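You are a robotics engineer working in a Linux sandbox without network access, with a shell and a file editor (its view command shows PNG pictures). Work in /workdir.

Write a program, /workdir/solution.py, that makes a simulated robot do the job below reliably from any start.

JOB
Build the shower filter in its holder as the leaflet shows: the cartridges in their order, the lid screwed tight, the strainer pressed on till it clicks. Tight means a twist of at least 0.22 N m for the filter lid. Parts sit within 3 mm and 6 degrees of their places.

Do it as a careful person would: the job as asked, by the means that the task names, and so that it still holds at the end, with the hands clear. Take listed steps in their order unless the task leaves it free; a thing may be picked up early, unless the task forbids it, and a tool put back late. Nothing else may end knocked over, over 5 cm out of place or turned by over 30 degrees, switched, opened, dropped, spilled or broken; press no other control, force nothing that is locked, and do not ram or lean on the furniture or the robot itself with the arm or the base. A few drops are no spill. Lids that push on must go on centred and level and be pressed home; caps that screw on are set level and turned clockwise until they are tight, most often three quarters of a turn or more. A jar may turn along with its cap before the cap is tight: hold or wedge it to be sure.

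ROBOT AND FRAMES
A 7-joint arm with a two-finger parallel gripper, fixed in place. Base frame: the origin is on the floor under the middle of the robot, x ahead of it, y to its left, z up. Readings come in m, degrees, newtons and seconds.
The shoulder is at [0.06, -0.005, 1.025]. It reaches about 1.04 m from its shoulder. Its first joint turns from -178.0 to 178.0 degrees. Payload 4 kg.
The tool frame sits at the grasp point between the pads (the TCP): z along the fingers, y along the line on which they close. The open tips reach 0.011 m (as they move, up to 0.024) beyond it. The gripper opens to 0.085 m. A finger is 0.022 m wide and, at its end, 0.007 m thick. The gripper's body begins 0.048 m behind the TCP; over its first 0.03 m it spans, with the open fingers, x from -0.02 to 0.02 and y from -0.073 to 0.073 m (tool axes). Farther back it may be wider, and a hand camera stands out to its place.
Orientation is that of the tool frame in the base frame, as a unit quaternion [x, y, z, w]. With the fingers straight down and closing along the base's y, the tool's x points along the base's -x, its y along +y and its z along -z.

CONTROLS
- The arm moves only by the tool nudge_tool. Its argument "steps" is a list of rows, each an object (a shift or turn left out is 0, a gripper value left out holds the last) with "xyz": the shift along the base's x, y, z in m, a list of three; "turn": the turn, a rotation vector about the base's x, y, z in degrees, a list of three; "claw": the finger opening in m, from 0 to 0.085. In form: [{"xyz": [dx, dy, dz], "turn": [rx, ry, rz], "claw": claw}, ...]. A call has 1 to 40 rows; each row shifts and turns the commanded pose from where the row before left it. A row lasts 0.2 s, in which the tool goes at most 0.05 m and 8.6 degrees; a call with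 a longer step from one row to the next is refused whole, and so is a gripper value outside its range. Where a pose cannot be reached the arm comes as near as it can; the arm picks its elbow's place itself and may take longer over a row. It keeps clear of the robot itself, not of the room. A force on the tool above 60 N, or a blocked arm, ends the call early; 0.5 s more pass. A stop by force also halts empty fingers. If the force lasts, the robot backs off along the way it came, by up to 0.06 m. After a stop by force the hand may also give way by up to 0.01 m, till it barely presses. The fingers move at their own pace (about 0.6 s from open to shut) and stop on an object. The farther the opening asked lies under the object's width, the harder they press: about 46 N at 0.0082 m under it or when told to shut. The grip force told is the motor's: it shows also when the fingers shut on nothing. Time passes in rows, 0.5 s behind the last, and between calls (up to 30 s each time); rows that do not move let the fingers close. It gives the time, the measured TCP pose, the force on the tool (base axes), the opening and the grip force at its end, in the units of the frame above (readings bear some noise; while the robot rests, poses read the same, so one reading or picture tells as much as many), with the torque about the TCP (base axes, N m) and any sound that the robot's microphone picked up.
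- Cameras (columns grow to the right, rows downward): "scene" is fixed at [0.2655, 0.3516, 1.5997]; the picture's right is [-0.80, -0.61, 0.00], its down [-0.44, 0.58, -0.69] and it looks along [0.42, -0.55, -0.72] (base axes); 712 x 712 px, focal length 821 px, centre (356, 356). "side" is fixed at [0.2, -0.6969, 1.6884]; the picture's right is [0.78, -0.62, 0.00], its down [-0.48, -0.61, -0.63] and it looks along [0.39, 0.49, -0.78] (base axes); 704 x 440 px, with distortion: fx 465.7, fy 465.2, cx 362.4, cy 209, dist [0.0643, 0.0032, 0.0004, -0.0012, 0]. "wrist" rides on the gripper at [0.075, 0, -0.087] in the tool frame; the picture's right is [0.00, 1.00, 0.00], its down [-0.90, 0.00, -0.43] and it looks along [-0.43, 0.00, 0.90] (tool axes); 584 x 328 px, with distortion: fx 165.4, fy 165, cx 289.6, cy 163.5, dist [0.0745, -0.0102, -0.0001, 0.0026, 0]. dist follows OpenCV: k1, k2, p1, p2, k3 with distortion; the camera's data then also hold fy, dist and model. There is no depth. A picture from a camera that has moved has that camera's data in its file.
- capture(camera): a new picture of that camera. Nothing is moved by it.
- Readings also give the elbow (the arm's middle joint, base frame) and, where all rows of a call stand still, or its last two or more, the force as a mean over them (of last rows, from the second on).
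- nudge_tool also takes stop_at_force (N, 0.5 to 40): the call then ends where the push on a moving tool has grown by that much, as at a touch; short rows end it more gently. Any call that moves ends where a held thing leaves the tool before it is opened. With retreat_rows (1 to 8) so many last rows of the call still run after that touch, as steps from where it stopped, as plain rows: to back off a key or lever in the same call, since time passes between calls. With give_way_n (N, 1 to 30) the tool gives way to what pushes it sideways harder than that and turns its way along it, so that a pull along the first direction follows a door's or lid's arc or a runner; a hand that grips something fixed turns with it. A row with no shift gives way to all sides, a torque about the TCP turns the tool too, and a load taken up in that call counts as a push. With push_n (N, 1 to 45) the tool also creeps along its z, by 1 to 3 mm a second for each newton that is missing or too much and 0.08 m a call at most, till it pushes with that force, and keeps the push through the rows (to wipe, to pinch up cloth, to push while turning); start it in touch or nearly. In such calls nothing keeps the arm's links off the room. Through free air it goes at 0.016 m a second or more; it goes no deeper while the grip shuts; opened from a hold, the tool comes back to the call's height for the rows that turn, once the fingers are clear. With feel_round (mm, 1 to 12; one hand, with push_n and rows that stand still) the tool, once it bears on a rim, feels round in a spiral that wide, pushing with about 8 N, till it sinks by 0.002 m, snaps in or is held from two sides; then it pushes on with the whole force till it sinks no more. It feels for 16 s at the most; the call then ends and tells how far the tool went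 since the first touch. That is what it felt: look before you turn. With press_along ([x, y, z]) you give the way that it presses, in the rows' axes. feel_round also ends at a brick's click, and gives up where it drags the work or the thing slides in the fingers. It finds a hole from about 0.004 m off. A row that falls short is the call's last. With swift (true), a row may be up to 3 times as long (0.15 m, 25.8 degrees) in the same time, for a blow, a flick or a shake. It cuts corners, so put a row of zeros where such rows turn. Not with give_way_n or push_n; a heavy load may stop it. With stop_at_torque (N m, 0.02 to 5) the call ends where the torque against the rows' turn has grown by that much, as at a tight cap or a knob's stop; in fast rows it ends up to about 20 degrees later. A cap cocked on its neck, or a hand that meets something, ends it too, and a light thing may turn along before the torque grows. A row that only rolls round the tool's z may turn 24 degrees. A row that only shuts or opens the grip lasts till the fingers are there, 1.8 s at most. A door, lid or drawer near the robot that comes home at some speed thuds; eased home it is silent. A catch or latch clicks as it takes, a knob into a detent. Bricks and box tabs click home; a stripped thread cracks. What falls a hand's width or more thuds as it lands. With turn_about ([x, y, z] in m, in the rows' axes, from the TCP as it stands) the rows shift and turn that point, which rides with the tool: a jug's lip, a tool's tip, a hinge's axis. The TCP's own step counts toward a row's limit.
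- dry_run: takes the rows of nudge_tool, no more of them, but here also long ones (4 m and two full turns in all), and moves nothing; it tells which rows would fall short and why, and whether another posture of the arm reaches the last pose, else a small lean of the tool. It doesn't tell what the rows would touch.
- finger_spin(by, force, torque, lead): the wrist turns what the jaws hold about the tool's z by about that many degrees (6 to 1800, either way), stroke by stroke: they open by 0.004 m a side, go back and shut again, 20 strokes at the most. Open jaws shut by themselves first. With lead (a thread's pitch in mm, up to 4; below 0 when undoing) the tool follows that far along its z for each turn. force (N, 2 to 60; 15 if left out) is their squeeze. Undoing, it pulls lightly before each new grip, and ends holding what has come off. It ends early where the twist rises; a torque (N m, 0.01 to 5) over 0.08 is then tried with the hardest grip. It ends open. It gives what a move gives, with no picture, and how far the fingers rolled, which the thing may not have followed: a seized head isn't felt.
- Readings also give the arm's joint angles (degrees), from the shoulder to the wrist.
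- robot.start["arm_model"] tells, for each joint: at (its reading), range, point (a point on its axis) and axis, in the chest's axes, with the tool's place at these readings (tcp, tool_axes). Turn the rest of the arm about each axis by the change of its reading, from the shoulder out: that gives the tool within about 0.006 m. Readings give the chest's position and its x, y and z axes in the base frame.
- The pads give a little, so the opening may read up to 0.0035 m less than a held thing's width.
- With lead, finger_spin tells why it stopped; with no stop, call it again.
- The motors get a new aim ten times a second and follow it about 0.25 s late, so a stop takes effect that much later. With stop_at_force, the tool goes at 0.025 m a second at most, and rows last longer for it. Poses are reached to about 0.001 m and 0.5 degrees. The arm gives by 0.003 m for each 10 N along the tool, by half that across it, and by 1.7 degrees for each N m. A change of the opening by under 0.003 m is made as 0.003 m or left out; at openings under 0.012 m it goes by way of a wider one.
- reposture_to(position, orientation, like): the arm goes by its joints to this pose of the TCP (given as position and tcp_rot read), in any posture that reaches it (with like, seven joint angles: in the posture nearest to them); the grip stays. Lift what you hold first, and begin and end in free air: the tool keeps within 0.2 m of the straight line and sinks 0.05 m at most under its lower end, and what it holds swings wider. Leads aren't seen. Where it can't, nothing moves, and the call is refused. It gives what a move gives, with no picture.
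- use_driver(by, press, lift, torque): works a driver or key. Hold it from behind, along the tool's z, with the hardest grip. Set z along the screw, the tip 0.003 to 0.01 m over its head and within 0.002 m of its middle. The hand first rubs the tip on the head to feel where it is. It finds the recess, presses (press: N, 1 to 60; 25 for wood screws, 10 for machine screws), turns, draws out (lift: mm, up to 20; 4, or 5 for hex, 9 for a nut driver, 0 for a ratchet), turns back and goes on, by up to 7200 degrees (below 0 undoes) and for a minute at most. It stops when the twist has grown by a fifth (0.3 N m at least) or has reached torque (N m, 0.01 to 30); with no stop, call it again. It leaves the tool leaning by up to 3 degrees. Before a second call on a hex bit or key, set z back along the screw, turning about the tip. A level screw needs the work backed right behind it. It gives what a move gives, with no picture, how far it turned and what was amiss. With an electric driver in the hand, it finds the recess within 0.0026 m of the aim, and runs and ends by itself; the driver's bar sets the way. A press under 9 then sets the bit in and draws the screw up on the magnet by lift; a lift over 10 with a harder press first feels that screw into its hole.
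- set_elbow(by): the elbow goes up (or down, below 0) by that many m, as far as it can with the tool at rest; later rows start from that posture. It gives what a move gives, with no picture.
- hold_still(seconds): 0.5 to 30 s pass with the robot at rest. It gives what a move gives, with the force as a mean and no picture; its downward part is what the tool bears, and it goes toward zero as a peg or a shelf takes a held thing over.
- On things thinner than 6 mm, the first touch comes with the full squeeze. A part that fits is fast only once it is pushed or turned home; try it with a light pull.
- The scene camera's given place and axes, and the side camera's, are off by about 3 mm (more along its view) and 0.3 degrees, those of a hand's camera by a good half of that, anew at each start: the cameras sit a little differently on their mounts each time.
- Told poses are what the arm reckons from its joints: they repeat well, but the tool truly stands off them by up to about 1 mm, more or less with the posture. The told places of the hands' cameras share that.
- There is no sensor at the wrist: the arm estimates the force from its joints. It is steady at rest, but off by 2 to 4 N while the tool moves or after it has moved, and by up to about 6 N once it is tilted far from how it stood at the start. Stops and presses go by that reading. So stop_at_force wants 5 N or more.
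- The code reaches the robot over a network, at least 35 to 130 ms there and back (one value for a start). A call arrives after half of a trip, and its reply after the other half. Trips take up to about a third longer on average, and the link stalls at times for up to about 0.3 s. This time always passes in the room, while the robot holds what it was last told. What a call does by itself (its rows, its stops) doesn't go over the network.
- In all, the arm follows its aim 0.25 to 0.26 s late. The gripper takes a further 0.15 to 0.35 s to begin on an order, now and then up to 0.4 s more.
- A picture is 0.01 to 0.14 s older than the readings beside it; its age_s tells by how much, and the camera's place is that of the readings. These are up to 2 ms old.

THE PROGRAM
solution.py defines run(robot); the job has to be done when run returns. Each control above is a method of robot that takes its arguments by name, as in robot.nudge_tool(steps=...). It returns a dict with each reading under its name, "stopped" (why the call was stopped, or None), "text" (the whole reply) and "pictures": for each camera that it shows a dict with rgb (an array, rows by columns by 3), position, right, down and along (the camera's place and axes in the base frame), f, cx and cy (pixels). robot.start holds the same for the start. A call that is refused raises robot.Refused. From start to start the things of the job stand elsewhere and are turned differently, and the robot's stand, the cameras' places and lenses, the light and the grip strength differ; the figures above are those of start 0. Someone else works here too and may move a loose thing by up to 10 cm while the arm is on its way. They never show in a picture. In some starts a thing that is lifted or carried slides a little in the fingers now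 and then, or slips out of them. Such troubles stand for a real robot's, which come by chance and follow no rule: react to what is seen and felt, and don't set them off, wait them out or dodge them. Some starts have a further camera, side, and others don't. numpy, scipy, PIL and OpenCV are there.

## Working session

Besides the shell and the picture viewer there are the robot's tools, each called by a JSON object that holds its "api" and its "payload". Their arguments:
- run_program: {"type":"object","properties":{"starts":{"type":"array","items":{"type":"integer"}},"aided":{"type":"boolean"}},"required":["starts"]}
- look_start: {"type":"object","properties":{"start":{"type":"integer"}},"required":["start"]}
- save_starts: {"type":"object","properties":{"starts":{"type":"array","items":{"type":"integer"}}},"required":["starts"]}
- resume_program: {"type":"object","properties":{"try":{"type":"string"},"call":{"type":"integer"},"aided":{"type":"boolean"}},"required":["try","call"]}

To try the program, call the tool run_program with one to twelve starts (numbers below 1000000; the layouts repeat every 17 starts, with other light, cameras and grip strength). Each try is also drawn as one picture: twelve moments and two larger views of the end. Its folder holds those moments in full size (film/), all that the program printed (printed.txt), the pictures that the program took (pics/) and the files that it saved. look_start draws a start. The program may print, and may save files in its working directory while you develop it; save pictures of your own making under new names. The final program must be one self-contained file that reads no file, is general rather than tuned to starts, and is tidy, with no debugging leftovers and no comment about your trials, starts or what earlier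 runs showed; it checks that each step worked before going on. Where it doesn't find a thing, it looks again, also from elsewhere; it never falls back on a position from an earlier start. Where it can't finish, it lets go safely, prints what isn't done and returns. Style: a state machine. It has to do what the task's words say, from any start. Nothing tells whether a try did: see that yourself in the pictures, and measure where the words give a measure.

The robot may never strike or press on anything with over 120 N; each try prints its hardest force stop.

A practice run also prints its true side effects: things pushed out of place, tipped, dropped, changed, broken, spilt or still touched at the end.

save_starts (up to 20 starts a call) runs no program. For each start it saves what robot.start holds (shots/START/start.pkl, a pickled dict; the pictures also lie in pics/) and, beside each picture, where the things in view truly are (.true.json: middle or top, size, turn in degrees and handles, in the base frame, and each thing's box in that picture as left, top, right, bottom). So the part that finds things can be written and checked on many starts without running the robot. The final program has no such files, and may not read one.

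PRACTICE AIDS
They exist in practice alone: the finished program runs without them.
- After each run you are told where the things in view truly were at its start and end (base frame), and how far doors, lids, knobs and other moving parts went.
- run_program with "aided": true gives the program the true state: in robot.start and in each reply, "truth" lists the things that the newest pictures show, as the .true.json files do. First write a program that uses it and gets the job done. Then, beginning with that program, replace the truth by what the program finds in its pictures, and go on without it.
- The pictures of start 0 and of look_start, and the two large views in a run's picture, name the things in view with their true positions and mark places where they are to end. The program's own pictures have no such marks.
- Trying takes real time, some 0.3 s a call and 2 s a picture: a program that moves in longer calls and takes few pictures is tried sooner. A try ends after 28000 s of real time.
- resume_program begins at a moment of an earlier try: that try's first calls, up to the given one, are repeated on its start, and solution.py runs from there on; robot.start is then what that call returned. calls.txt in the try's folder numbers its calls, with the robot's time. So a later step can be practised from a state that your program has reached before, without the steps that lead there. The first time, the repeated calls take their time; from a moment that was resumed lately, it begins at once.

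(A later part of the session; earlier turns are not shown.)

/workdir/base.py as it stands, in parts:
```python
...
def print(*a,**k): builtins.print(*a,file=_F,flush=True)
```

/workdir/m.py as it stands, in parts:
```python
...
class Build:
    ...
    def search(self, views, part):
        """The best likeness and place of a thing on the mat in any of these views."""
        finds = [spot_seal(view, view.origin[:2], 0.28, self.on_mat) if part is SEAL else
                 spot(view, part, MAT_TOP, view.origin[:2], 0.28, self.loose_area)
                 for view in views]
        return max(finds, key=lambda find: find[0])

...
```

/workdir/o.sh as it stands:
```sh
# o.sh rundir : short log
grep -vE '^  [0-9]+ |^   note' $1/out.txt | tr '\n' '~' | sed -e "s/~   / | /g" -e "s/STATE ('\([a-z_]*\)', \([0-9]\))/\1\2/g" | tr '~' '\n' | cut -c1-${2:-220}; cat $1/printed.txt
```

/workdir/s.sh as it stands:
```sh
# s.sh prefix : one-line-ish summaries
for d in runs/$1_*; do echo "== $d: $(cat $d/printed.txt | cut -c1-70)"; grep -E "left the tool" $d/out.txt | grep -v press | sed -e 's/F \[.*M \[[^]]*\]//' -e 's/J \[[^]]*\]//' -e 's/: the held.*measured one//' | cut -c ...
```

{"api": "run_program", "payload": {"starts": [200,209], "aided": true}}

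```text
start 200: the program ran to its end; ended at 632 s after 485 calls; force stops 0; side effects: none; picture: runs/039_start200/film.png
truly, at the start (base frame, m): red seal middle [0.613, 0.172, 0.819], turned -84.0 degrees; white filter cartridge middle [0.658, -0.045, 0.818], turned -104.0 degrees; black filter cartridge middle [0.444, 0.303, 0.818], turned -114.0 degrees; orange filter cartridge middle [0.676, -0.159, 0.818], turned 125.0 degrees; clear sleeve middle [0.613, 0.372, 0.844], turned 54.0 degrees; filter lid middle [0.502, 0.055, 0.825], turned -148.0 degrees; blue strainer middle [0.511, -0.353, 0.816], turned -161.0 degrees; filter foot middle [0.59, 0.018, 0.868], turned -83.0 degrees; filter work board middle [0.576, 0.016, 0.812], turned -83.0 degrees; dabber dish middle [0.783, -0.247, 0.89], slid to -0.0 (shut 0.0, open 0.004)
truly, at the end (base frame, m): red seal middle [0.591, 0.018, 0.841], turned -88.0 degrees; white filter cartridge middle [0.591, 0.018, 0.859], turned 139.0 degrees; black filter cartridge middle [0.591, 0.018, 0.879], turned -144.0 degrees; orange filter cartridge middle [0.59, 0.018, 0.899], turned 69.0 degrees; clear sleeve middle [0.55, 0.37, 0.835], turned -4.0 degrees; filter lid middle [0.502, 0.055, 0.825], turned -148.0 degrees; blue strainer middle [0.511, -0.353, 0.816], turned -161.0 degrees; filter foot middle [0.591, 0.018, 0.868], turned -81.0 degrees; filter work board middle [0.576, 0.016, 0.812], turned -83.0 degrees; filter leaflet middle [0.793, 0.041, 0.933], turned -83.0 degrees
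truly, parts that move: dabber dish slides from 0 (shut) to 4 (open) mm: -0 at the start, -0 to -0 on the way, -0 at the end; nail care drawer slides from 0 (shut) to 425 (open) mm: 0 at the start, 0 to 0 on the way, 0 at the end; roller set lid turns from 0 (shut) to 92 (open) degrees: -0 at the start, -0 to -0 on the way, -0 at the end; makeup drawer slides from 0 (shut) to 425 (open) mm: 0 at the start, 0 to 0 on the way, 0 at the end; sanitizer start button slides from 0 (shut) to 2 (open) mm: -0 at the start, -0 to -0 on the way, -0 at the end; wax warmer lid turns from 0 (shut) to 100 (open) degrees: -0 at the start, -0 to -0 on the way, -0 at the end
Stopped: the step 'seek' keeps failing. Not done: clear sleeve, lid, blue strainer.

start 209: the program ran to its end; ended at 671 s after 439 calls; force stops 0; side effects: none; picture: runs/039_start209/film.png
truly, at the start (base frame, m): red seal middle [0.615, 0.044, 0.819], turned -88.0 degrees; white filter cartridge middle [0.504, -0.242, 0.818], turned -59.0 degrees; black filter cartridge middle [0.462, -0.015, 0.818], turned -169.0 degrees; orange filter cartridge middle [0.57, -0.519, 0.818], turned -17.0 degrees; clear sleeve middle [0.495, 0.083, 0.844], turned -25.0 degrees; filter lid middle [0.51, -0.342, 0.825], turned -73.0 degrees; blue strainer middle [0.505, -0.148, 0.816], turned -172.0 degrees; filter foot middle [0.58, -0.107, 0.868], turned -88.0 degrees; filter work board middle [0.565, -0.108, 0.812], turned -88.0 degrees; filter leaflet middle [0.783, -0.101, 0.933], turned -88.0 degrees; spare toothbrush head middle [0.722, 0.168, 0.838], turned -88.0 degrees
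truly, at the end (base frame, m): red seal middle [0.58, -0.107, 0.841], turned 1.0 degrees; white filter cartridge middle [0.58, -0.107, 0.859], turned 30.0 degrees; black filter cartridge middle [0.58, -0.107, 0.879], turned 149.0 degrees; orange filter cartridge middle [0.58, -0.107, 0.899], turned 46.0 degrees; clear sleeve middle [0.58, -0.108, 0.88], turned 53.0 degrees; filter lid middle [0.58, -0.107, 0.929], turned -104.0 degrees; blue strainer middle [0.58, -0.107, 0.941], turned -172.0 degrees; filter foot middle [0.58, -0.107, 0.868], turned -91.0 degrees; filter work board middle [0.565, -0.108, 0.812], turned -88.0 degrees; filter leaflet middle [0.783, -0.101, 0.933], turned -88.0 degrees
truly, parts that move: dabber dish slides from 0 (shut) to 4 (open) mm: -0 at the start, -0 to -0 on the way, -0 at the end; nail care drawer slides from 0 (shut) to 425 (open) mm: 0 at the start, 0 to 0 on the way, 0 at the end; roller set lid turns from 0 (shut) to 92 (open) degrees: -0 at the start, -0 to -0 on the way, -0 at the end; makeup drawer slides from 0 (shut) to 425 (open) mm: 0 at the start, 0 to 0 on the way, 0 at the end; sanitizer start button slides from 0 (shut) to 2 (open) mm: -0 at the start, -0 to -0 on the way, -0 at the end; hair styling drawer slides from 0 (shut) to 425 (open) mm: 0 at the start, 0 to 0 on the way, 0 at the end; wax warmer lid turns from 0 (shut) to 100 (open) degrees: -0 at the start, -0 to -0 on the way, -0 at the end
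The shower filter is built.
```

```bash
cd /workdir && sh s.sh 039; sh o.sh runs/039_start200 170 | sed -n '/^seek3/,$p' | head -22; echo; awk '{d=$2-p; p=$2; if ($1>335) printf "%s:%.1f%s ",$1,d,substr($4,1,1)}' runs/038_start209/calls.txt; echo; awk '{d=$2-p; p=$2; if ($1>340) printf "%s:%.1f%s ",$1,d,substr($4,1,1)}' runs/039_start209/calls.txt; echo; grep -h -E '^  [0-9]+ ' runs/03[1259]*/out.txt | python3 -c "
import sys,re,collections
M=collections.defaultdict(float)
for l in sys.stdin:
    m=re.search(r'^  \d+ (\S+) t .* F \[(.*?)\]',l)
    if m:
        f=sum(float(x)**2 for x in m.group(2).split(','))**.5; M[m.group(1)]=max(M[m.group(1)],f)
print([(k,round(v)) for k,v in sorted(M.items(),key=lambda x:-x[1])[:10]])"
```

```text
== runs/039_start200: Stopped: the step 'seek' keeps failing. Not done: clear sleeve, lid, b
  254 carry/travel/rise/move t 368.0 [0.5409, 0.3022, 1.0132]  w 0.044 0.1  stopped in row 4 heard=thud
check_seat3 x7, pick3 x2, seek3 x10, survey3 x7, P22 
== runs/039_start209: The shower filter is built.
  198 carry/travel/rise/move t 284.2 [0.5648, -0.5184, 1.0131]  w 0.032 0.0  stopped in row 5 heard=thud
carry4 x2, pick4 x2, seek4 x2, 1464:0.17 1476:0.4 1488:0.45 1500:0.6 P22 P20 P32 
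seek3
pick3 | plan (0, 35.0) 16.9
seek3
seek3
pick3 | plan (-10, 35.0) 16.8 | close 0.72 [0.5464 0.301 ] TRUE [0.546, 0.301] z0.808 tilt 0 yaw 51.0
carry3 | plan -40 16.5
put_back3
let_go3
seek3
survey3
check_seat3 | seat 0.3 [ 4.6 -4.9] TRUE [0.55, 0.37] z0.798 tilt 90 yaw -4.0 | top -5.3 1.5
seek3
survey3
check_seat3 | seat 0.31 [ 3.7 -5.7] TRUE [0.55, 0.37] z0.798 tilt 90 yaw -4.0 | top -5.2 1.7
seek3
survey3
check_seat3 | seat 0.32 [ 4.9 -3.9] TRUE [0.55, 0.37] z0.798 tilt 90 yaw -4.0 | top -4.4 0.2
seek3
survey3
check_seat3 | seat 0.32 [-6.4 -1.7] TRUE [0.55, 0.37] z0.798 tilt 90 yaw -4.0 | top -4.7 0.1
seek3
survey3

336:1.1n 337:1.0n 338:1.0n 339:1.8n 340:9.0n 341:1.2n 342:1.9n 343:4.5n 344:0.8n 345:1.0n 346:1.0n 347:1.2n 348:1.2n 349:1.7n 350:1.2n 351:1.0n 352:1.2n 353:1.2n 354:1.2n 355:1.0n 356:1.0n 357:1.0n 358:1.4n 359:1.2n 360:1.2n 361:1.2n 362:1.2n 363:1.0n 364:1.0n 365:0.1d 366:2.0n 367:0.8n 368:0.1c 369:0.9n 370:1.4n 371:1.2n 372:1.0n 373:1.0n 374:1.0n 375:2.4n 376:1.0n 377:0.1d 378:2.0n 379:0.1c 380:0.4d 381:2.3n 382:6.6n 383:0.1c 384:1.0n 385:1.0n 386:1.0n 387:1.8n 388:1.4n 389:1.8n 390:0.1d 391:1.2n 392:1.6n 393:0.1c 394:1.1n 395:1.0n 396:1.0n 397:2.1n 398:18.0n 399:0.8n 400:1.5n 401:1.0n 402:0.8n 403:0.1d 404:1.3n 405:0.8n 406:0.1c 407:0.8n 408:1.6n 409:1.2n 410:1.0n 411:1.0n 412:1.1n 413:2.4n 414:0.8n 415:0.8n 416:1.2n 417:1.0n 418:1.0n 419:2.6n 420:2.6n 421:1.8n 422:2.6n 423:1.8n 424:1.3n 425:0.1d 426:2.4n 
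341:1.2n 342:1.3n 343:4.4n 344:0.8n 345:1.6n 346:8.2n 347:1.2n 348:1.2n 349:4.5n 350:0.8n 351:1.0n 352:1.0n 353:1.8n 354:8.2n 355:1.2n 356:1.2n 357:4.5n 358:0.8n 359:1.0n 360:1.0n 361:1.0n 362:1.3n 363:1.2n 364:1.2n 365:1.0n 366:1.0n 367:1.0n 368:1.4n 369:1.2n 370:1.2n 371:1.0n 372:1.0n 373:1.4n 374:1.3n 375:1.2n 376:1.9n 377:1.2n 378:1.2n 379:1.0n 380:1.0n 381:1.1n 382:1.2n 383:1.2n 384:1.4n 385:2.0n 386:0.1d 387:2.5n 388:0.8n 389:0.1c 390:0.9n 391:1.8n 392:1.2n 393:1.0n 394:1.0n 395:2.2n 396:1.0n 397:0.1d 398:2.0n 399:0.1c 400:0.5d 401:2.0n 402:6.6n 403:0.1c 404:1.0n 405:1.8n 406:1.4n 407:1.8n 408:0.1d 409:1.4n 410:1.4n 411:0.1c 412:1.0n 413:1.0n 414:1.0n 415:2.7n 416:1.2n 417:1.0n 418:0.1d 419:1.3n 420:0.8n 421:0.1c 422:0.8n 423:1.5n 424:1.2n 425:1.0n 426:1.0n 427:1.0n 428:2.3n 429:0.8n 430:1.3n 431:1.2n 432:2.3n 433:2.6n 434:1.8n 435:2.6n 436:1.8n 437:0.8n 438:0.1d 439:1.7n 
[('press_strainer/press', 47), ('seat_seal/press', 38), ('fit', 17), ('pick_seal/touch_down/move', 15), ('fit/lower/move', 14), ('loosen_seal/move', 11), ('let_go/grip', 10), ('check_seat/feel_top/touch_filter/lower/move', 9), ('seat_seal/touch_filter/lower/move', 8), ('check_lid/feel_top/touch_filter/lower/move', 7)]
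```

View /workdir/runs/038_start200/film.png

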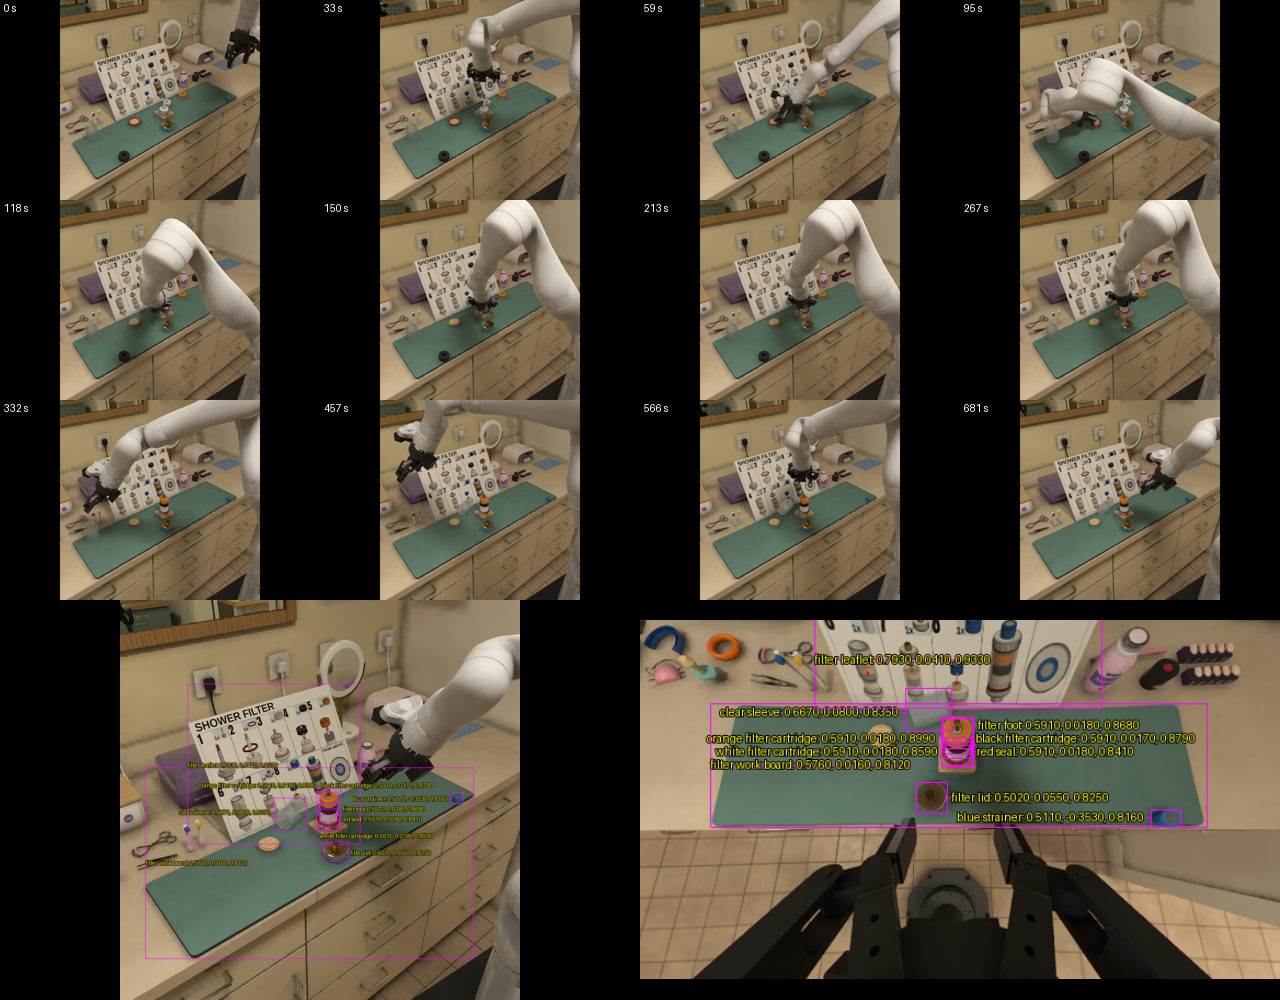

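```bash
cd /workdir && sh mk.sh && python3 fin.py && cmp solution.py final_v1.py && echo same && wc -l solution.py src/*.py && cat mk.sh fin.py dev.py
```

```text
same
  1166 solution.py
    58 src/a2_parts.py
    63 src/a_head.py
   116 src/b2_find.py
    77 src/b_vis.py
   189 src/c_arm.py
   685 src/d_job.py
  2354 total
cd /workdir; cat src/a_head.py src/a2_parts.py src/b_vis.py src/b2_find.py src/c_arm.py $(ls src/d_*.py 2>/dev/null) > m.py; cat m.py dev.py > solution.py
# fin.py : the final file, without the practice lines
lines=[l for l in open('m.py') if not l.rstrip().endswith('#D')]
open('solution.py','w').write(''.join(lines))


# ---- development wrapper
import pickle as _pk, sys as _sys, traceback as _tb
np.set_printoptions(precision=4,suppress=True)
_F=open('out.txt','w')
_SKIP=('t','position','tcp_rot','force','ft_torque','gripper_width','gripper_force','stopped','text','pictures','truth','joint angles','elbow','chest position','chest axes','arm_model','mean force')
def dbg(*a): 
    import builtins; builtins.print(*a,file=_F,flush=True)
def truth(part):
    for n,t in SPY.T.items():
        if n.replace('filter ','')==part.name: return 'TRUE %s z%.3f tilt %s yaw %s%s'%(t['centre'][:2],t['foot_top_z'][0],t['tilt'],t['yaw'],'' if n in SPY.seen else ' (old)')
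    return ''
class _Spy:
    def __init__(s,r):
        s._r=r; s.start=r.start; s.Refused=r.Refused; s.T={}; s.log=[]; s.last=r.start; s.n=0; s._truth(r.start)
    def _truth(s,o):
        tr=o.get('truth') or []
        if isinstance(tr,dict): tr=tr.get('things',tr)
        s.seen=[t['name'] for t in tr]
        for t in tr: s.T[t['name']]=t
    def __getattr__(s,n):
        def f(**k):
            s.n+=1
            try: o=getattr(s._r,n)(**k)
            except s.Refused as e: dbg(' ',s.n,n,'REFUSED',e); raise
            s._truth(o)
            fr=_sys._getframe(1); who=[]
            while fr and fr.f_code.co_name not in ('run',): who.append(fr.f_code.co_name); fr=fr.f_back
            who='/'.join(reversed([w for w in who if w!='nudge']))
            if n=='capture':
                p=dict(o['pictures'][k['camera']]); p.update(tcp=s.last['position'],q=s.last['tcp_rot'],w=s.last['gripper_width'],truth=dict(s.T),seen=s.seen,cam=k['camera'])
                dbg(' ',s.n,who,'PIC',len(s.log),k['camera']); s.log.append((who,p))
            elif 'position' in o and n!='dry_run':
                s.last=o
                dbg(' ',s.n,who,'t',o['t'],o['position'],'F',o['force'],'M',o['ft_torque'],'w',o['gripper_width'],o['gripper_force'],'J',[int(x) for x in o['joint angles']],(o['stopped'] or '')[:90],*[f'{q}={o[q]}' for q in o if q not in _SKIP and not q.startswith(('joints allow','stopped'))])
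                if n=='finger_spin' or 'feel_round' in k: dbg('    TEXT',o['text'].replace('\n',' | '))
            else: dbg(' ',s.n,who,n,{q:o[q] for q in o if q not in ('truth','pictures')})
            return o
        return f
_run=run
def run(robot):
    global SPY
    SPY=_Spy(robot)
    try: _run(SPY)
    except Exception: dbg(_tb.format_exc()); raise
    finally: _pk.dump(SPY.log,open('log.pkl','wb'))
```

```bash
cd /workdir && cat src/a_head.py src/a2_parts.py src/b_vis.py
```

```text
"""Builds the shower filter: seal, three cartridges, sleeve, lid and strainer.

The job is a state machine (class Build). Parts are found as circles in the
wrist camera's pictures. They are held with the hand leaning forward, which
keeps the palm clear of the foot's post and puts the camera right above them.
Lengths are in metres, angles in degrees, and positions in the base frame.
"""
from collections import Counter
from contextlib import suppress
from dataclasses import dataclass

import cv2
import numpy as np
from scipy.spatial.transform import Rotation

MAT_TOP = 0.808
MAT_SIZE = np.array([0.86, 0.236])
POST_TOP = MAT_TOP + 0.120
TRAVEL_Z = MAT_TOP + 0.205
SURVEY_Z = MAT_TOP + 0.230
FIRM = 0.010            # how far under a part's width the fingers are asked to go
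LEAN = 35.0
YAWS = range(-120, 121, 10)
GRASPS = [(yaw, lean) for yaw in YAWS for lean in (LEAN, 50.0)]
MOST_VISITS = 10        # to one state for one part
UP = np.array([0.0, 0.0, 1.0])


def heading(angle):
    """Level unit vector(s) at an angle from the base's x."""
    return np.stack([np.cos(np.radians(angle)), np.sin(np.radians(angle))], -1)


def bearing(vector):
    return float(np.degrees(np.arctan2(vector[1], vector[0])))


def apart(first, second):
    """Level distance between two points."""
    return float(np.linalg.norm(first[:2] - second[:2]))


def at(xy, z):
    """Level point(s) lifted to a height."""
    xy = np.asarray(xy, float)[..., :2]
    return np.concatenate([xy, np.full(xy.shape[:-1] + (1,), z)], -1)


def hand(yaw, lean=LEAN):
    """Tool orientation: fingers leaning towards the yaw, camera on top."""
    return Rotation.from_euler("ZYX", [yaw, -lean, 180], degrees=True)


def tip_reach(opening):
    """How far the fingertips stand beyond the TCP at an opening."""
    return np.sqrt(0.0571 ** 2 - (opening / 2 - 0.0049) ** 2) - 0.032


def tcp_for(corner, yaw, opening, lean=LEAN):
    """TCP position that puts the middle of the pads' lowest corners there."""
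    return corner - hand(yaw, lean).apply([-0.011, 0, tip_reach(opening)])


# Colours are ranges of log red/green, log blue/green and log brightness.
TONES = np.float32([[1, -1, 0], [0, -1, 1], [1 / 3, 1 / 3, 1 / 3]]).T
CONTRAST = TONES * np.float32([1.6, 1.2, 1.0])
WHITE = ((0.20, -0.12, -0.40), (0.40, 0.13, 3))
GREY = ((0.20, -0.12, -0.90), (0.40, 0.13, 3))
BLACK = ((0.15, -0.10, -4), (0.40, 0.22, -0.45))
ORANGE = ((0.52, -3, -4), (3, -0.50, 3))
BLUE = ((-3, 0.14, -4), (0.16, 3, 3))
RED = ((0.62, -0.45, -4), (3, 0.10, 3))
BRASS = ((0.36, -3, -4), (0.72, -0.20, -0.10))
CHROME = ((0.20, -0.55, -4), (0.58, 0.15, 3))
WOOD = ((0.34, -0.38, -0.90), (0.52, -0.15, 3))
PALE_WOOD = ((0.34, -0.38, -0.20), (0.52, -0.15, 3))
GREEN = ((-0.14, -0.14, -1.00), (0.16, 0.14, 0.70))


@dataclass(frozen=True)
class Part:
    """A round part; heights on it count from its underside."""
    name: str
    radius: float
    height: float
    edges: tuple            # (radius, height) of circles that show from above, best first
    bands: tuple            # (radius, height, colour) of rings that tell it from the others
    seat: float = MAT_TOP   # height of its underside when it is set in place
    hold: float = 0.003     # height on it of the pads' lowest corners


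def cartridge(name, colour, level):
    return Part(name, 0.021, 0.020, ((0.02105, 0.019), (0.0065, 0.018)),
                ((0.014, 0.020, colour),), seat=MAT_TOP + 0.041 + 0.020 * level)


FOOT = Part("foot", 0.029, 0.041, ((0.02235, 0.040), (0.0046, 0.120)),
            ((0.016, 0.041, GREY), (0.036, 0.016, WOOD)))
PEDESTAL = Part("seal's pedestal", 0.025, 0.011, ((0.0218, 0.011),), ((0.012, 0.011, PALE_WOOD),))
SEAL = Part("red seal", 0.028, 0.005, (), (), seat=MAT_TOP + 0.030)
CARTRIDGES = (cartridge("white cartridge", WHITE, 0), cartridge("black cartridge", BLACK, 1),
              cartridge("orange cartridge", ORANGE, 2))
SLEEVE = Part("clear sleeve", 0.0268, 0.073, ((0.0268, 0.073), (0.0227, 0.0)),
              ((0.012, 0.0, GREEN),), seat=MAT_TOP + 0.035, hold=0.047)
LID = Part("lid", 0.0275, 0.034, ((0.00955, 0.034), (0.0271, 0.019)),
           ((0.009, 0.034, BRASS), (0.020, 0.020, CHROME)), seat=MAT_TOP + 0.110, hold=0.004)
STRAINER = Part("blue strainer", 0.014, 0.017, ((0.0140, 0.016), (0.0088, 0.017)),
                ((0.0115, 0.017, BLUE),), seat=MAT_TOP + 0.1255)
LEAFLET_ORDER = (SEAL, *CARTRIDGES, SLEEVE, LID, STRAINER)

LID_PITCH = 0.0015
LID_TRAVEL = 0.006
LID_TWIST = 0.34        # N m; leaves a margin over the 0.22 asked for the estimate's error
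SEAL_MIDLINE = 0.025
SEAL_LEAN = 45.0
PEDESTAL_TOP = MAT_TOP + PEDESTAL.height
HOLDER_SIZE = 0.068
HOLDER_TOP = MAT_TOP + 0.016
BOSS_TOP = FOOT.seat + FOOT.height


class View:
    """A picture with its colours taken relative to the mat's, which cancels
    the light and the camera's colour cast."""

    def __init__(self, picture, correction=0.0):
        self.picture = picture
        self.origin = np.asarray(picture["position"], float) + correction
        self.axes = np.array([picture[key] for key in ("right", "down", "along")])
        rgb = cv2.GaussianBlur(np.float32(picture["rgb"]), (0, 0), 0.6) + 6
        red, green, blue = cv2.split(rgb)
        mat = (green * green > 1.25 * red * blue) & (green > red) & (green > 36)
        self.rgb = rgb / np.median(rgb[mat] if mat.any() else rgb.reshape(-1, 3), 0)

    def sample(self, points):
        """Colours at a grid of base-frame points; NaN outside the picture."""
        picture = self.picture
        local = (points - self.origin) @ self.axes.T
        depth = np.maximum(local[..., 2], 1e-3)
        x, y = local[..., 0] / depth, local[..., 1] / depth
        k1, k2, p1, p2, k3 = picture.get("dist", np.zeros(5))
        r2 = np.minimum(x * x + y * y, 5)
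        gain = 1 + r2 * (k1 + r2 * (k2 + r2 * k3))
        x, y = (x * gain + 2 * p1 * x * y + p2 * (r2 + 2 * x * x),
                y * gain + 2 * p2 * x * y + p1 * (r2 + 2 * y * y))
        columns = picture["cx"] + picture["f"] * x
        rows = picture["cy"] + picture.get("fy", picture["f"]) * y
        return cv2.remap(self.rgb, np.float32(columns), np.float32(rows),
                         cv2.INTER_LINEAR, borderValue=(np.nan,) * 3)

    def pixel_size(self, z):
        return (self.origin[2] - z) / self.picture["f"]


def has_colour(rgb, colour):
    tones = np.log(rgb) @ TONES
    return ((tones > colour[0]) & (tones < colour[1])).all(-1)


def level_grid(centre, half, step):
    half = np.broadcast_to(half, 2)
    ticks = [c + np.arange(-h, h + step, step) for c, h in zip(centre, half)]
    return np.dstack(np.meshgrid(*ticks, indexing="ij"))


@dataclass
class Mat:
    """The work mat; its yaw points away from the robot."""
    centre: np.ndarray
    yaw: float

    def place(self, right, ahead):
        return self.centre + heading(self.yaw - 90) * right + heading(self.yaw) * ahead

    def local(self, points):
        """How far right and ahead of the middle these points lie."""
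        return (points[..., :2] - self.centre) @ heading([self.yaw - 90, self.yaw]).T


def find_mat(views):
    """The largest green patch at mat height, once it has the mat's size."""
    grid = level_grid([0.6, 0.0], [0.5, 1.0], 0.003)
    green = np.zeros(grid.shape[:2], np.uint8)
    for view in views:
        seen = np.uint8(has_colour(view.sample(at(grid, MAT_TOP)), GREEN))
        green |= cv2.morphologyEx(seen, cv2.MORPH_OPEN, np.ones((5, 5)))
        joined = cv2.morphologyEx(green, cv2.MORPH_CLOSE, np.ones((13, 13)))
        count, labels, stats, _ = cv2.connectedComponentsWithStats(joined)
        if count < 2:
            continue
        patch = grid[labels == 1 + np.argmax(stats[1:, cv2.CC_STAT_AREA])]
        centre, size, angle = cv2.minAreaRect(np.int32(np.round(patch * 1000)))
        if np.abs(np.sort(size)[::-1] / 1000 - MAT_SIZE).max() < 0.025:
            across = angle + (90 if size[0] > size[1] else 0)
            return Mat(np.array(centre) / 1000, (across + 90) % 180 - 90)
    return None
```

```bash
cd /workdir && cat src/b2_find.py src/c_arm.py
```

```text
def roundness(view, grid, step, radius, z):
    """For each grid point, how fully a level circle round it shows as an edge."""
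    tones = view.sample(at(grid, z)) @ CONTRAST
    pixel = view.pixel_size(z)
    along_x, along_y = (np.nan_to_num(cv2.Sobel(tones, -1, *order, scale=pixel / step / 8))
                        for order in ((0, 1), (1, 0)))
    xx, yy, xy = (along_x ** 2).sum(2), (along_y ** 2).sum(2), (along_x * along_y).sum(2)
    window = 2 * round(1.3 * pixel / step) + 1
    strongest = cv2.dilate(xx + yy, np.ones((window, window))) + 0.018 ** 2
    ticks = np.arange(-int(radius / step) - 3, int(radius / step) + 4) * step
    offsets = ticks[:, None] + 1j * ticks
    ring = np.exp(-((np.abs(offsets) - radius) / step) ** 2)
    kernel = ring / ring.sum() * np.exp(2j * np.angle(offsets))
    return (cv2.filter2D((xx - yy) / strongest, -1, kernel.real)
            + cv2.filter2D(2 * xy / strongest, -1, kernel.imag))


def colour_share(view, grid, step, radius, z, colour):
    """For each grid point, the share of a level ring round it in that colour."""
    ticks = np.arange(-int(radius / step) - 2, int(radius / step) + 3) * step
    ring = np.float32(np.abs(np.hypot(ticks[:, None], ticks) - radius) < 0.7 * step)
    painted = np.float32(has_colour(view.sample(at(grid, z)), colour))
    return cv2.filter2D(painted, -1, ring / ring.sum())


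def spot(view, part, base, near, reach, allowed=None, by_colour=True):
    """Where within reach it looks most as if the part stood at height base:
    a likeness from 0 to 1, and the place."""
    step = 0.6 * view.pixel_size(base + part.height)
    grid = level_grid(near, reach + part.radius + 0.012, step)
    likeness = np.mean([roundness(view, grid, step, radius, base + height)
                        for radius, height in part.edges], 0)
    for radius, height, colour in part.bands if by_colour else ():
        share = colour_share(view, grid, step, radius, base + height, colour)
        likeness *= np.clip(share / 0.7, 0, 1)
    likeness *= np.abs(grid - near).max(2) <= reach
    if allowed:
        likeness *= allowed(grid)
    return likeness.max(), grid.reshape(-1, 2)[likeness.argmax()]


def spot_seal(view, near, reach, allowed):
    """Like spot, for the seal, which is told by its red alone as it may lie askew."""
    step = 0.0015
    grid = level_grid(near, reach + 0.03, step)
    red = np.float32(has_colour(view.sample(at(grid, PEDESTAL_TOP)), RED))
    ticks = np.arange(-28, 29) * step
    radii = np.hypot(ticks[:, None], ticks)
    kernel = np.interp(radii, [0.013, 0.018, 0.025, 0.031, 0.036, 0.042], [-2, 0.7, 1, 0.7, -1, 0])
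    ring_area = 2 * np.pi * SEAL_MIDLINE * 0.008
    likeness = cv2.filter2D(red, -1, kernel * step ** 2 / ring_area) * allowed(grid)
    return likeness.max(), grid.reshape(-1, 2)[likeness.argmax()]


def fit_circle(view, centre, radius, z, ridge=False):
    """Centre and radius of the level circle nearest to the given one, which
    shows as an edge or, with ridge, as a thin bright line."""
    rays = heading(np.arange(0, 360, 4.0))
    design = np.c_[rays, np.ones(len(rays))]
    pixel = view.pixel_size(z)
    for reach in (2.0, 1.5, 1.2):
        radii = radius + pixel * np.linspace(-reach, reach, 31)
        inner, middle, outer = (
            view.sample(at(centre + rays[:, None] * (radii + side)[:, None], z))
            for side in np.array([-1, 0, 1]) * pixel * (1.4 if ridge else 0.6))
        strength = ((2 * middle - inner - outer)[..., 0] if ridge
                    else np.linalg.norm((outer - inner) @ CONTRAST, axis=2))
        best = np.nan_to_num(strength).argmax(1)
        weights = usable = ((best > 0) & (best < len(radii) - 1)) + 1e-3
        for _ in range(8):
            fit = np.linalg.lstsq(design * weights[:, None], radii[best] * weights, rcond=None)[0]
            weights = usable / (1 + ((design @ fit - radii[best]) / (0.5 * pixel)) ** 2)
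        centre, radius = centre + fit[:2], fit[2]
    return centre, radius


def measure(view, part, place, base):
    """The exact middle of a spotted part."""
    radius, height = part.edges[0]
    return fit_circle(view, place, radius, base + height, ridge=part is LID)[0]


def measure_seal(view, place, z):
    """Middle of the red ring near a place, even if part of it is hidden; or None."""
    grid = level_grid(place, 0.042, 0.0005)
    red = grid[has_colour(view.sample(at(grid, z)), RED)]
    for band in (0.014, 0.010, 0.007, 0.005, 0.005):
        distance = np.linalg.norm(red - place, axis=1)
        wall = np.abs(distance - SEAL_MIDLINE) < band
        if wall.sum() < 400:
            return None
        rays = (red - place)[wall] / distance[wall, None]
        place = place + np.linalg.lstsq(rays, distance[wall] - SEAL_MIDLINE, rcond=None)[0]
    return place


def camera_error(view, tcp, rotation, opening):
    """Shift of the wrist camera on its mount (tool axes) that lays the pads'
    known outlines on the dark fingertips in its picture."""
    along = np.linspace(-0.009, 0.009, 10)[:, None]
    inside, tip = opening / 2 + 0.0007, tip_reach(opening)
    lines = [([0, inside, tip] + along * [1, 0, 0], [0, -0.7, 0.7]),
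             ([-0.011, inside, tip - 0.012] + along * [0, 0, 1], [-0.3, -1, 0]),
             ([0.0098, inside + 0.003, tip - 0.001] + along * [0, 0.2, 0], [0.7, 0, 0.7])]
    outline = np.array([[(points + np.array(outward) * side) * [1, finger, 1]
                         for points, outward in lines for finger in (-1, 1)]
                        for side in (-0.0006, 0.0006)]).reshape(-1, 3)
    shift = np.zeros(3)
    for step in (0.0008, 0.0001):
        trials = shift + step * np.mgrid[-9:10, -9:10, -9:10].reshape(3, -1).T
        points = tcp + (outline - trials[:, None]) @ rotation.as_matrix().T
        dark, light = np.split(np.minimum(view.sample(points)[..., 1], 0.8), 2, axis=1)
        shift = trials[np.nanargmax((light - dark).mean(1))]
    return shift


def hand_outline(opening):
    """Points (tool axes) on the pads, links, body, cable box and camera."""
    half, tip = opening / 2, tip_reach(opening)
    boxes = [((-0.011, 0.011), (half, half + 0.007), (tip - 0.020, tip)),
             ((-0.014, 0.014), (half, half + 0.020), (-0.040, tip - 0.020)),
             ((-0.020, 0.020), (0.0, 0.056 + 0.4 * half), (-0.085, -0.048)),
             ((-0.045, 0.045), (0.0, 0.045), (-0.200, -0.085)),
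             ((-0.062, -0.045), (0.0, 0.020), (-0.145, -0.105)),
             ((0.060, 0.090), (0.0, 0.020), (-0.105, -0.070))]
    points = np.vstack([
        np.reshape(np.meshgrid(*(np.linspace(a, b, 2 + int((b - a) / 0.011)) for a, b in box)),
                   (3, -1)).T for box in boxes])
    return np.vstack([points, points * [1, -1, 1]])


class Kinematics:
    """The arm's joint model, used to choose comfortable postures."""

    def __init__(self, start):
        model = start["arm_model"]
        chest = np.array(start["chest axes"])
        origin = np.array(start["chest position"])
        self.zero = np.array(model["at"])
        self.limits = np.array(model["range"]).T
        self.points = np.array(model["point"]) @ chest + origin
        axes = np.array(model["axis"]) @ chest
        self.axes = axes / np.linalg.norm(axes, axis=1, keepdims=True)
        self.tcp = np.array(model["tcp"]) @ chest + origin
        self.tool = (np.array(model["tool_axes"]) @ chest).T

    def azimuth(self, position):
        return bearing(np.asarray(position)[:2] - self.points[0, :2])

    def forward(self, joints):
        """TCP position, tool axes and Jacobian at these joint angles."""
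        spins = Rotation.from_rotvec(self.axes * np.radians(joints - self.zero)[:, None])
        turn, shift, points, axes = np.eye(3), np.zeros(3), [], []
        for point, axis, spin in zip(self.points, self.axes, spins.as_matrix()):
            points.append(turn @ point + shift)
            axes.append(turn @ axis)
            shift = shift + turn @ (point - spin @ point)
            turn = turn @ spin
        tcp = turn @ self.tcp + shift
        return tcp, turn @ self.tool, np.hstack([np.cross(axes, tcp - points), axes]).T

    def posture(self, position, yaw, lean):
        """Elbow-up joint angles for a pose, or None if it is out of reach."""
        azimuth = self.azimuth(position)
        twist = yaw - azimuth
        joints = np.array([azimuth, 30, 0, 80, -np.clip(twist, -lean, lean), 60, twist])
        wanted = hand(yaw, lean).as_matrix()
        scale = np.array([1, 1, 1, 0.3, 0.3, 0.3])
        ease = np.diag([1, 1, 0.15, 1, 1, 1, 1])
        for _ in range(30):
            tcp, tool, jacobian = self.forward(joints)
            error = scale * np.r_[position - tcp, Rotation.from_matrix(wanted @ tool.T).as_rotvec()]
            if np.linalg.norm(error) < 5e-4:
                return joints
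            jacobian = scale[:, None] * jacobian
            damped = jacobian @ ease @ jacobian.T + 1e-4 * np.eye(6)
            step = np.degrees(ease @ jacobian.T @ np.linalg.solve(damped, error))
            joints = np.clip(joints + step * min(1, 20 / np.abs(step).max()), *self.limits)
        return None

    def comfort(self, position, yaw, lean):
        """Degrees to the nearest joint limit or straight wrist; None if out of reach."""
        joints = self.posture(position, yaw, lean)
        if joints is None:
            return None
        return min(np.abs(joints - self.limits).min(), joints[5])


class Arm:
    """Motions, in terms of TCP position, yaw and lean."""

    def __init__(self, robot):
        self.robot = robot
        self.reading = robot.start
        self.model = Kinematics(robot.start)
        wound = self.model.azimuth(self.position) + self.reading["joint angles"][6]
        yaw, pitch, _ = self.rotation.as_euler("ZYX", degrees=True)
        self.yaw, self.lean = wound + (yaw - wound + 180) % 360 - 180, -pitch
        self.sounds = ""

    @property
    def position(self):
        return np.array(self.reading["position"])

    @property
    def rotation(self):
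        return Rotation.from_quat(self.reading["tcp_rot"])

    @property
    def opening(self):
        return self.reading["gripper_width"]

    def to_tool(self, point):
        return self.rotation.inv().apply(point - self.position)

    def to_base(self, point):
        return self.position + self.rotation.apply(point)

    def nudge(self, rows, **options):
        """Runs the rows; tells whether the call was stopped."""
        for first in range(0, len(rows), 40):
            self.reading = self.robot.nudge_tool(steps=rows[first:first + 40], **options)
            self.sounds += f" {self.reading.get('heard') or ''}".rstrip()
            if self.reading["stopped"]:
                return True
        return False

    def rows_to(self, position, yaw, lean, step):
        shift = position - self.position
        swing = np.hypot(yaw - self.yaw, lean - self.lean)
        count = int(np.ceil(max(1, np.linalg.norm(shift) / step, swing / 7)))
        slack = (self.rotation * hand(self.yaw, self.lean).inv()).as_rotvec()
        count += int(np.degrees(np.linalg.norm(slack)))
        path = [Rotation.from_rotvec(slack * rest) * hand(*angles) for *angles, rest in
                np.linspace([self.yaw, self.lean, 1], [yaw, lean, 0], count + 1)]
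        return [{"xyz": (shift / count).tolist(),
                 "turn": (after * before.inv()).as_rotvec(degrees=True).tolist()}
                for before, after in zip(path, path[1:])]

    def move(self, position, yaw=None, lean=None, claw=None, step=0.04, **options):
        """Goes straight to a pose; tells whether the call was stopped."""
        yaw = self.yaw if yaw is None else yaw
        lean = self.lean if lean is None else lean
        rows = self.rows_to(position, yaw, lean, step)
        if claw is not None:
            rows[0]["claw"] = float(claw)
        self.yaw, self.lean = yaw, lean
        return self.nudge(rows, **options)

    def can_follow(self, position, yaw, lean, drop):
        """Whether the arm gets to a pose from its present posture, and on down."""
        rows = self.rows_to(position, yaw, lean, 0.04)[:39] + [{"xyz": [0, 0, -float(drop)]}]
        return "would fall short" not in self.robot.dry_run(steps=rows)["text"]

    def is_at(self, position):
        twist = (self.rotation * hand(self.yaw, self.lean).inv()).magnitude()
        return np.linalg.norm(position - self.position) < 0.004 and np.degrees(twist) < 2

    def reposture(self, position, yaw, lean):
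        """Goes to a pose in the elbow-up posture; by a detour if there is no direct way."""
        for higher, tilt in ((0, lean), (0.05, 0), (0.12, 0), (0.18, lean)):
            via = position + higher * UP
            joints = self.model.posture(via, yaw, tilt)
            like = {} if joints is None else {"like": joints.tolist()}
            with suppress(self.robot.Refused):
                self.reading = self.robot.reposture_to(
                    position=via.tolist(), orientation=hand(yaw, tilt).as_quat().tolist(), **like)
                self.yaw, self.lean = yaw, tilt
                break
        self.move(position, yaw, lean)

    def settle(self, position):
        """Trims away the last error; by a small hop, as the arm ignores tiny steps."""
        for _ in range(3):
            error = position - self.position
            if np.linalg.norm(error) > 0.0004:
                self.nudge([{"xyz": (error + 0.0015 * UP).tolist()}, {"xyz": [0, 0, -0.0015]}])

    def press(self, force, **options):
        """Presses straight down and eases off again; returns the reading under load."""
        self.nudge([{}] * 10, push_n=force, press_along=[0, 0, -1], **options)
        loaded = self.reading
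        self.nudge([{}] * 6, push_n=3, press_along=[0, 0, -1])
        return loaded

    def roll(self, angle, step, **options):
        """Turns the upright hand about the vertical; returns how far it turned."""
        count = int(np.ceil(max(abs(angle) / step, 1)))
        self.nudge([{"turn": [0, 0, float(angle / count)]}] * count, **options)
        halfway = hand(self.yaw + angle / 2, 0)
        turned = angle / 2 + (self.rotation * halfway.inv()).as_rotvec(degrees=True)[2]
        self.yaw += turned
        return turned

    def release_twist(self, opening):
        """Opens the fingers; returns the torque about the vertical that they bore.
        As a difference at rest, it is free of the estimate's offset."""
        loaded = self.reading["ft_torque"][2]
        self.grip(opening)
        return loaded - self.reading["ft_torque"][2]

    def grip(self, opening):
        self.nudge([{"claw": float(opening)}])
```

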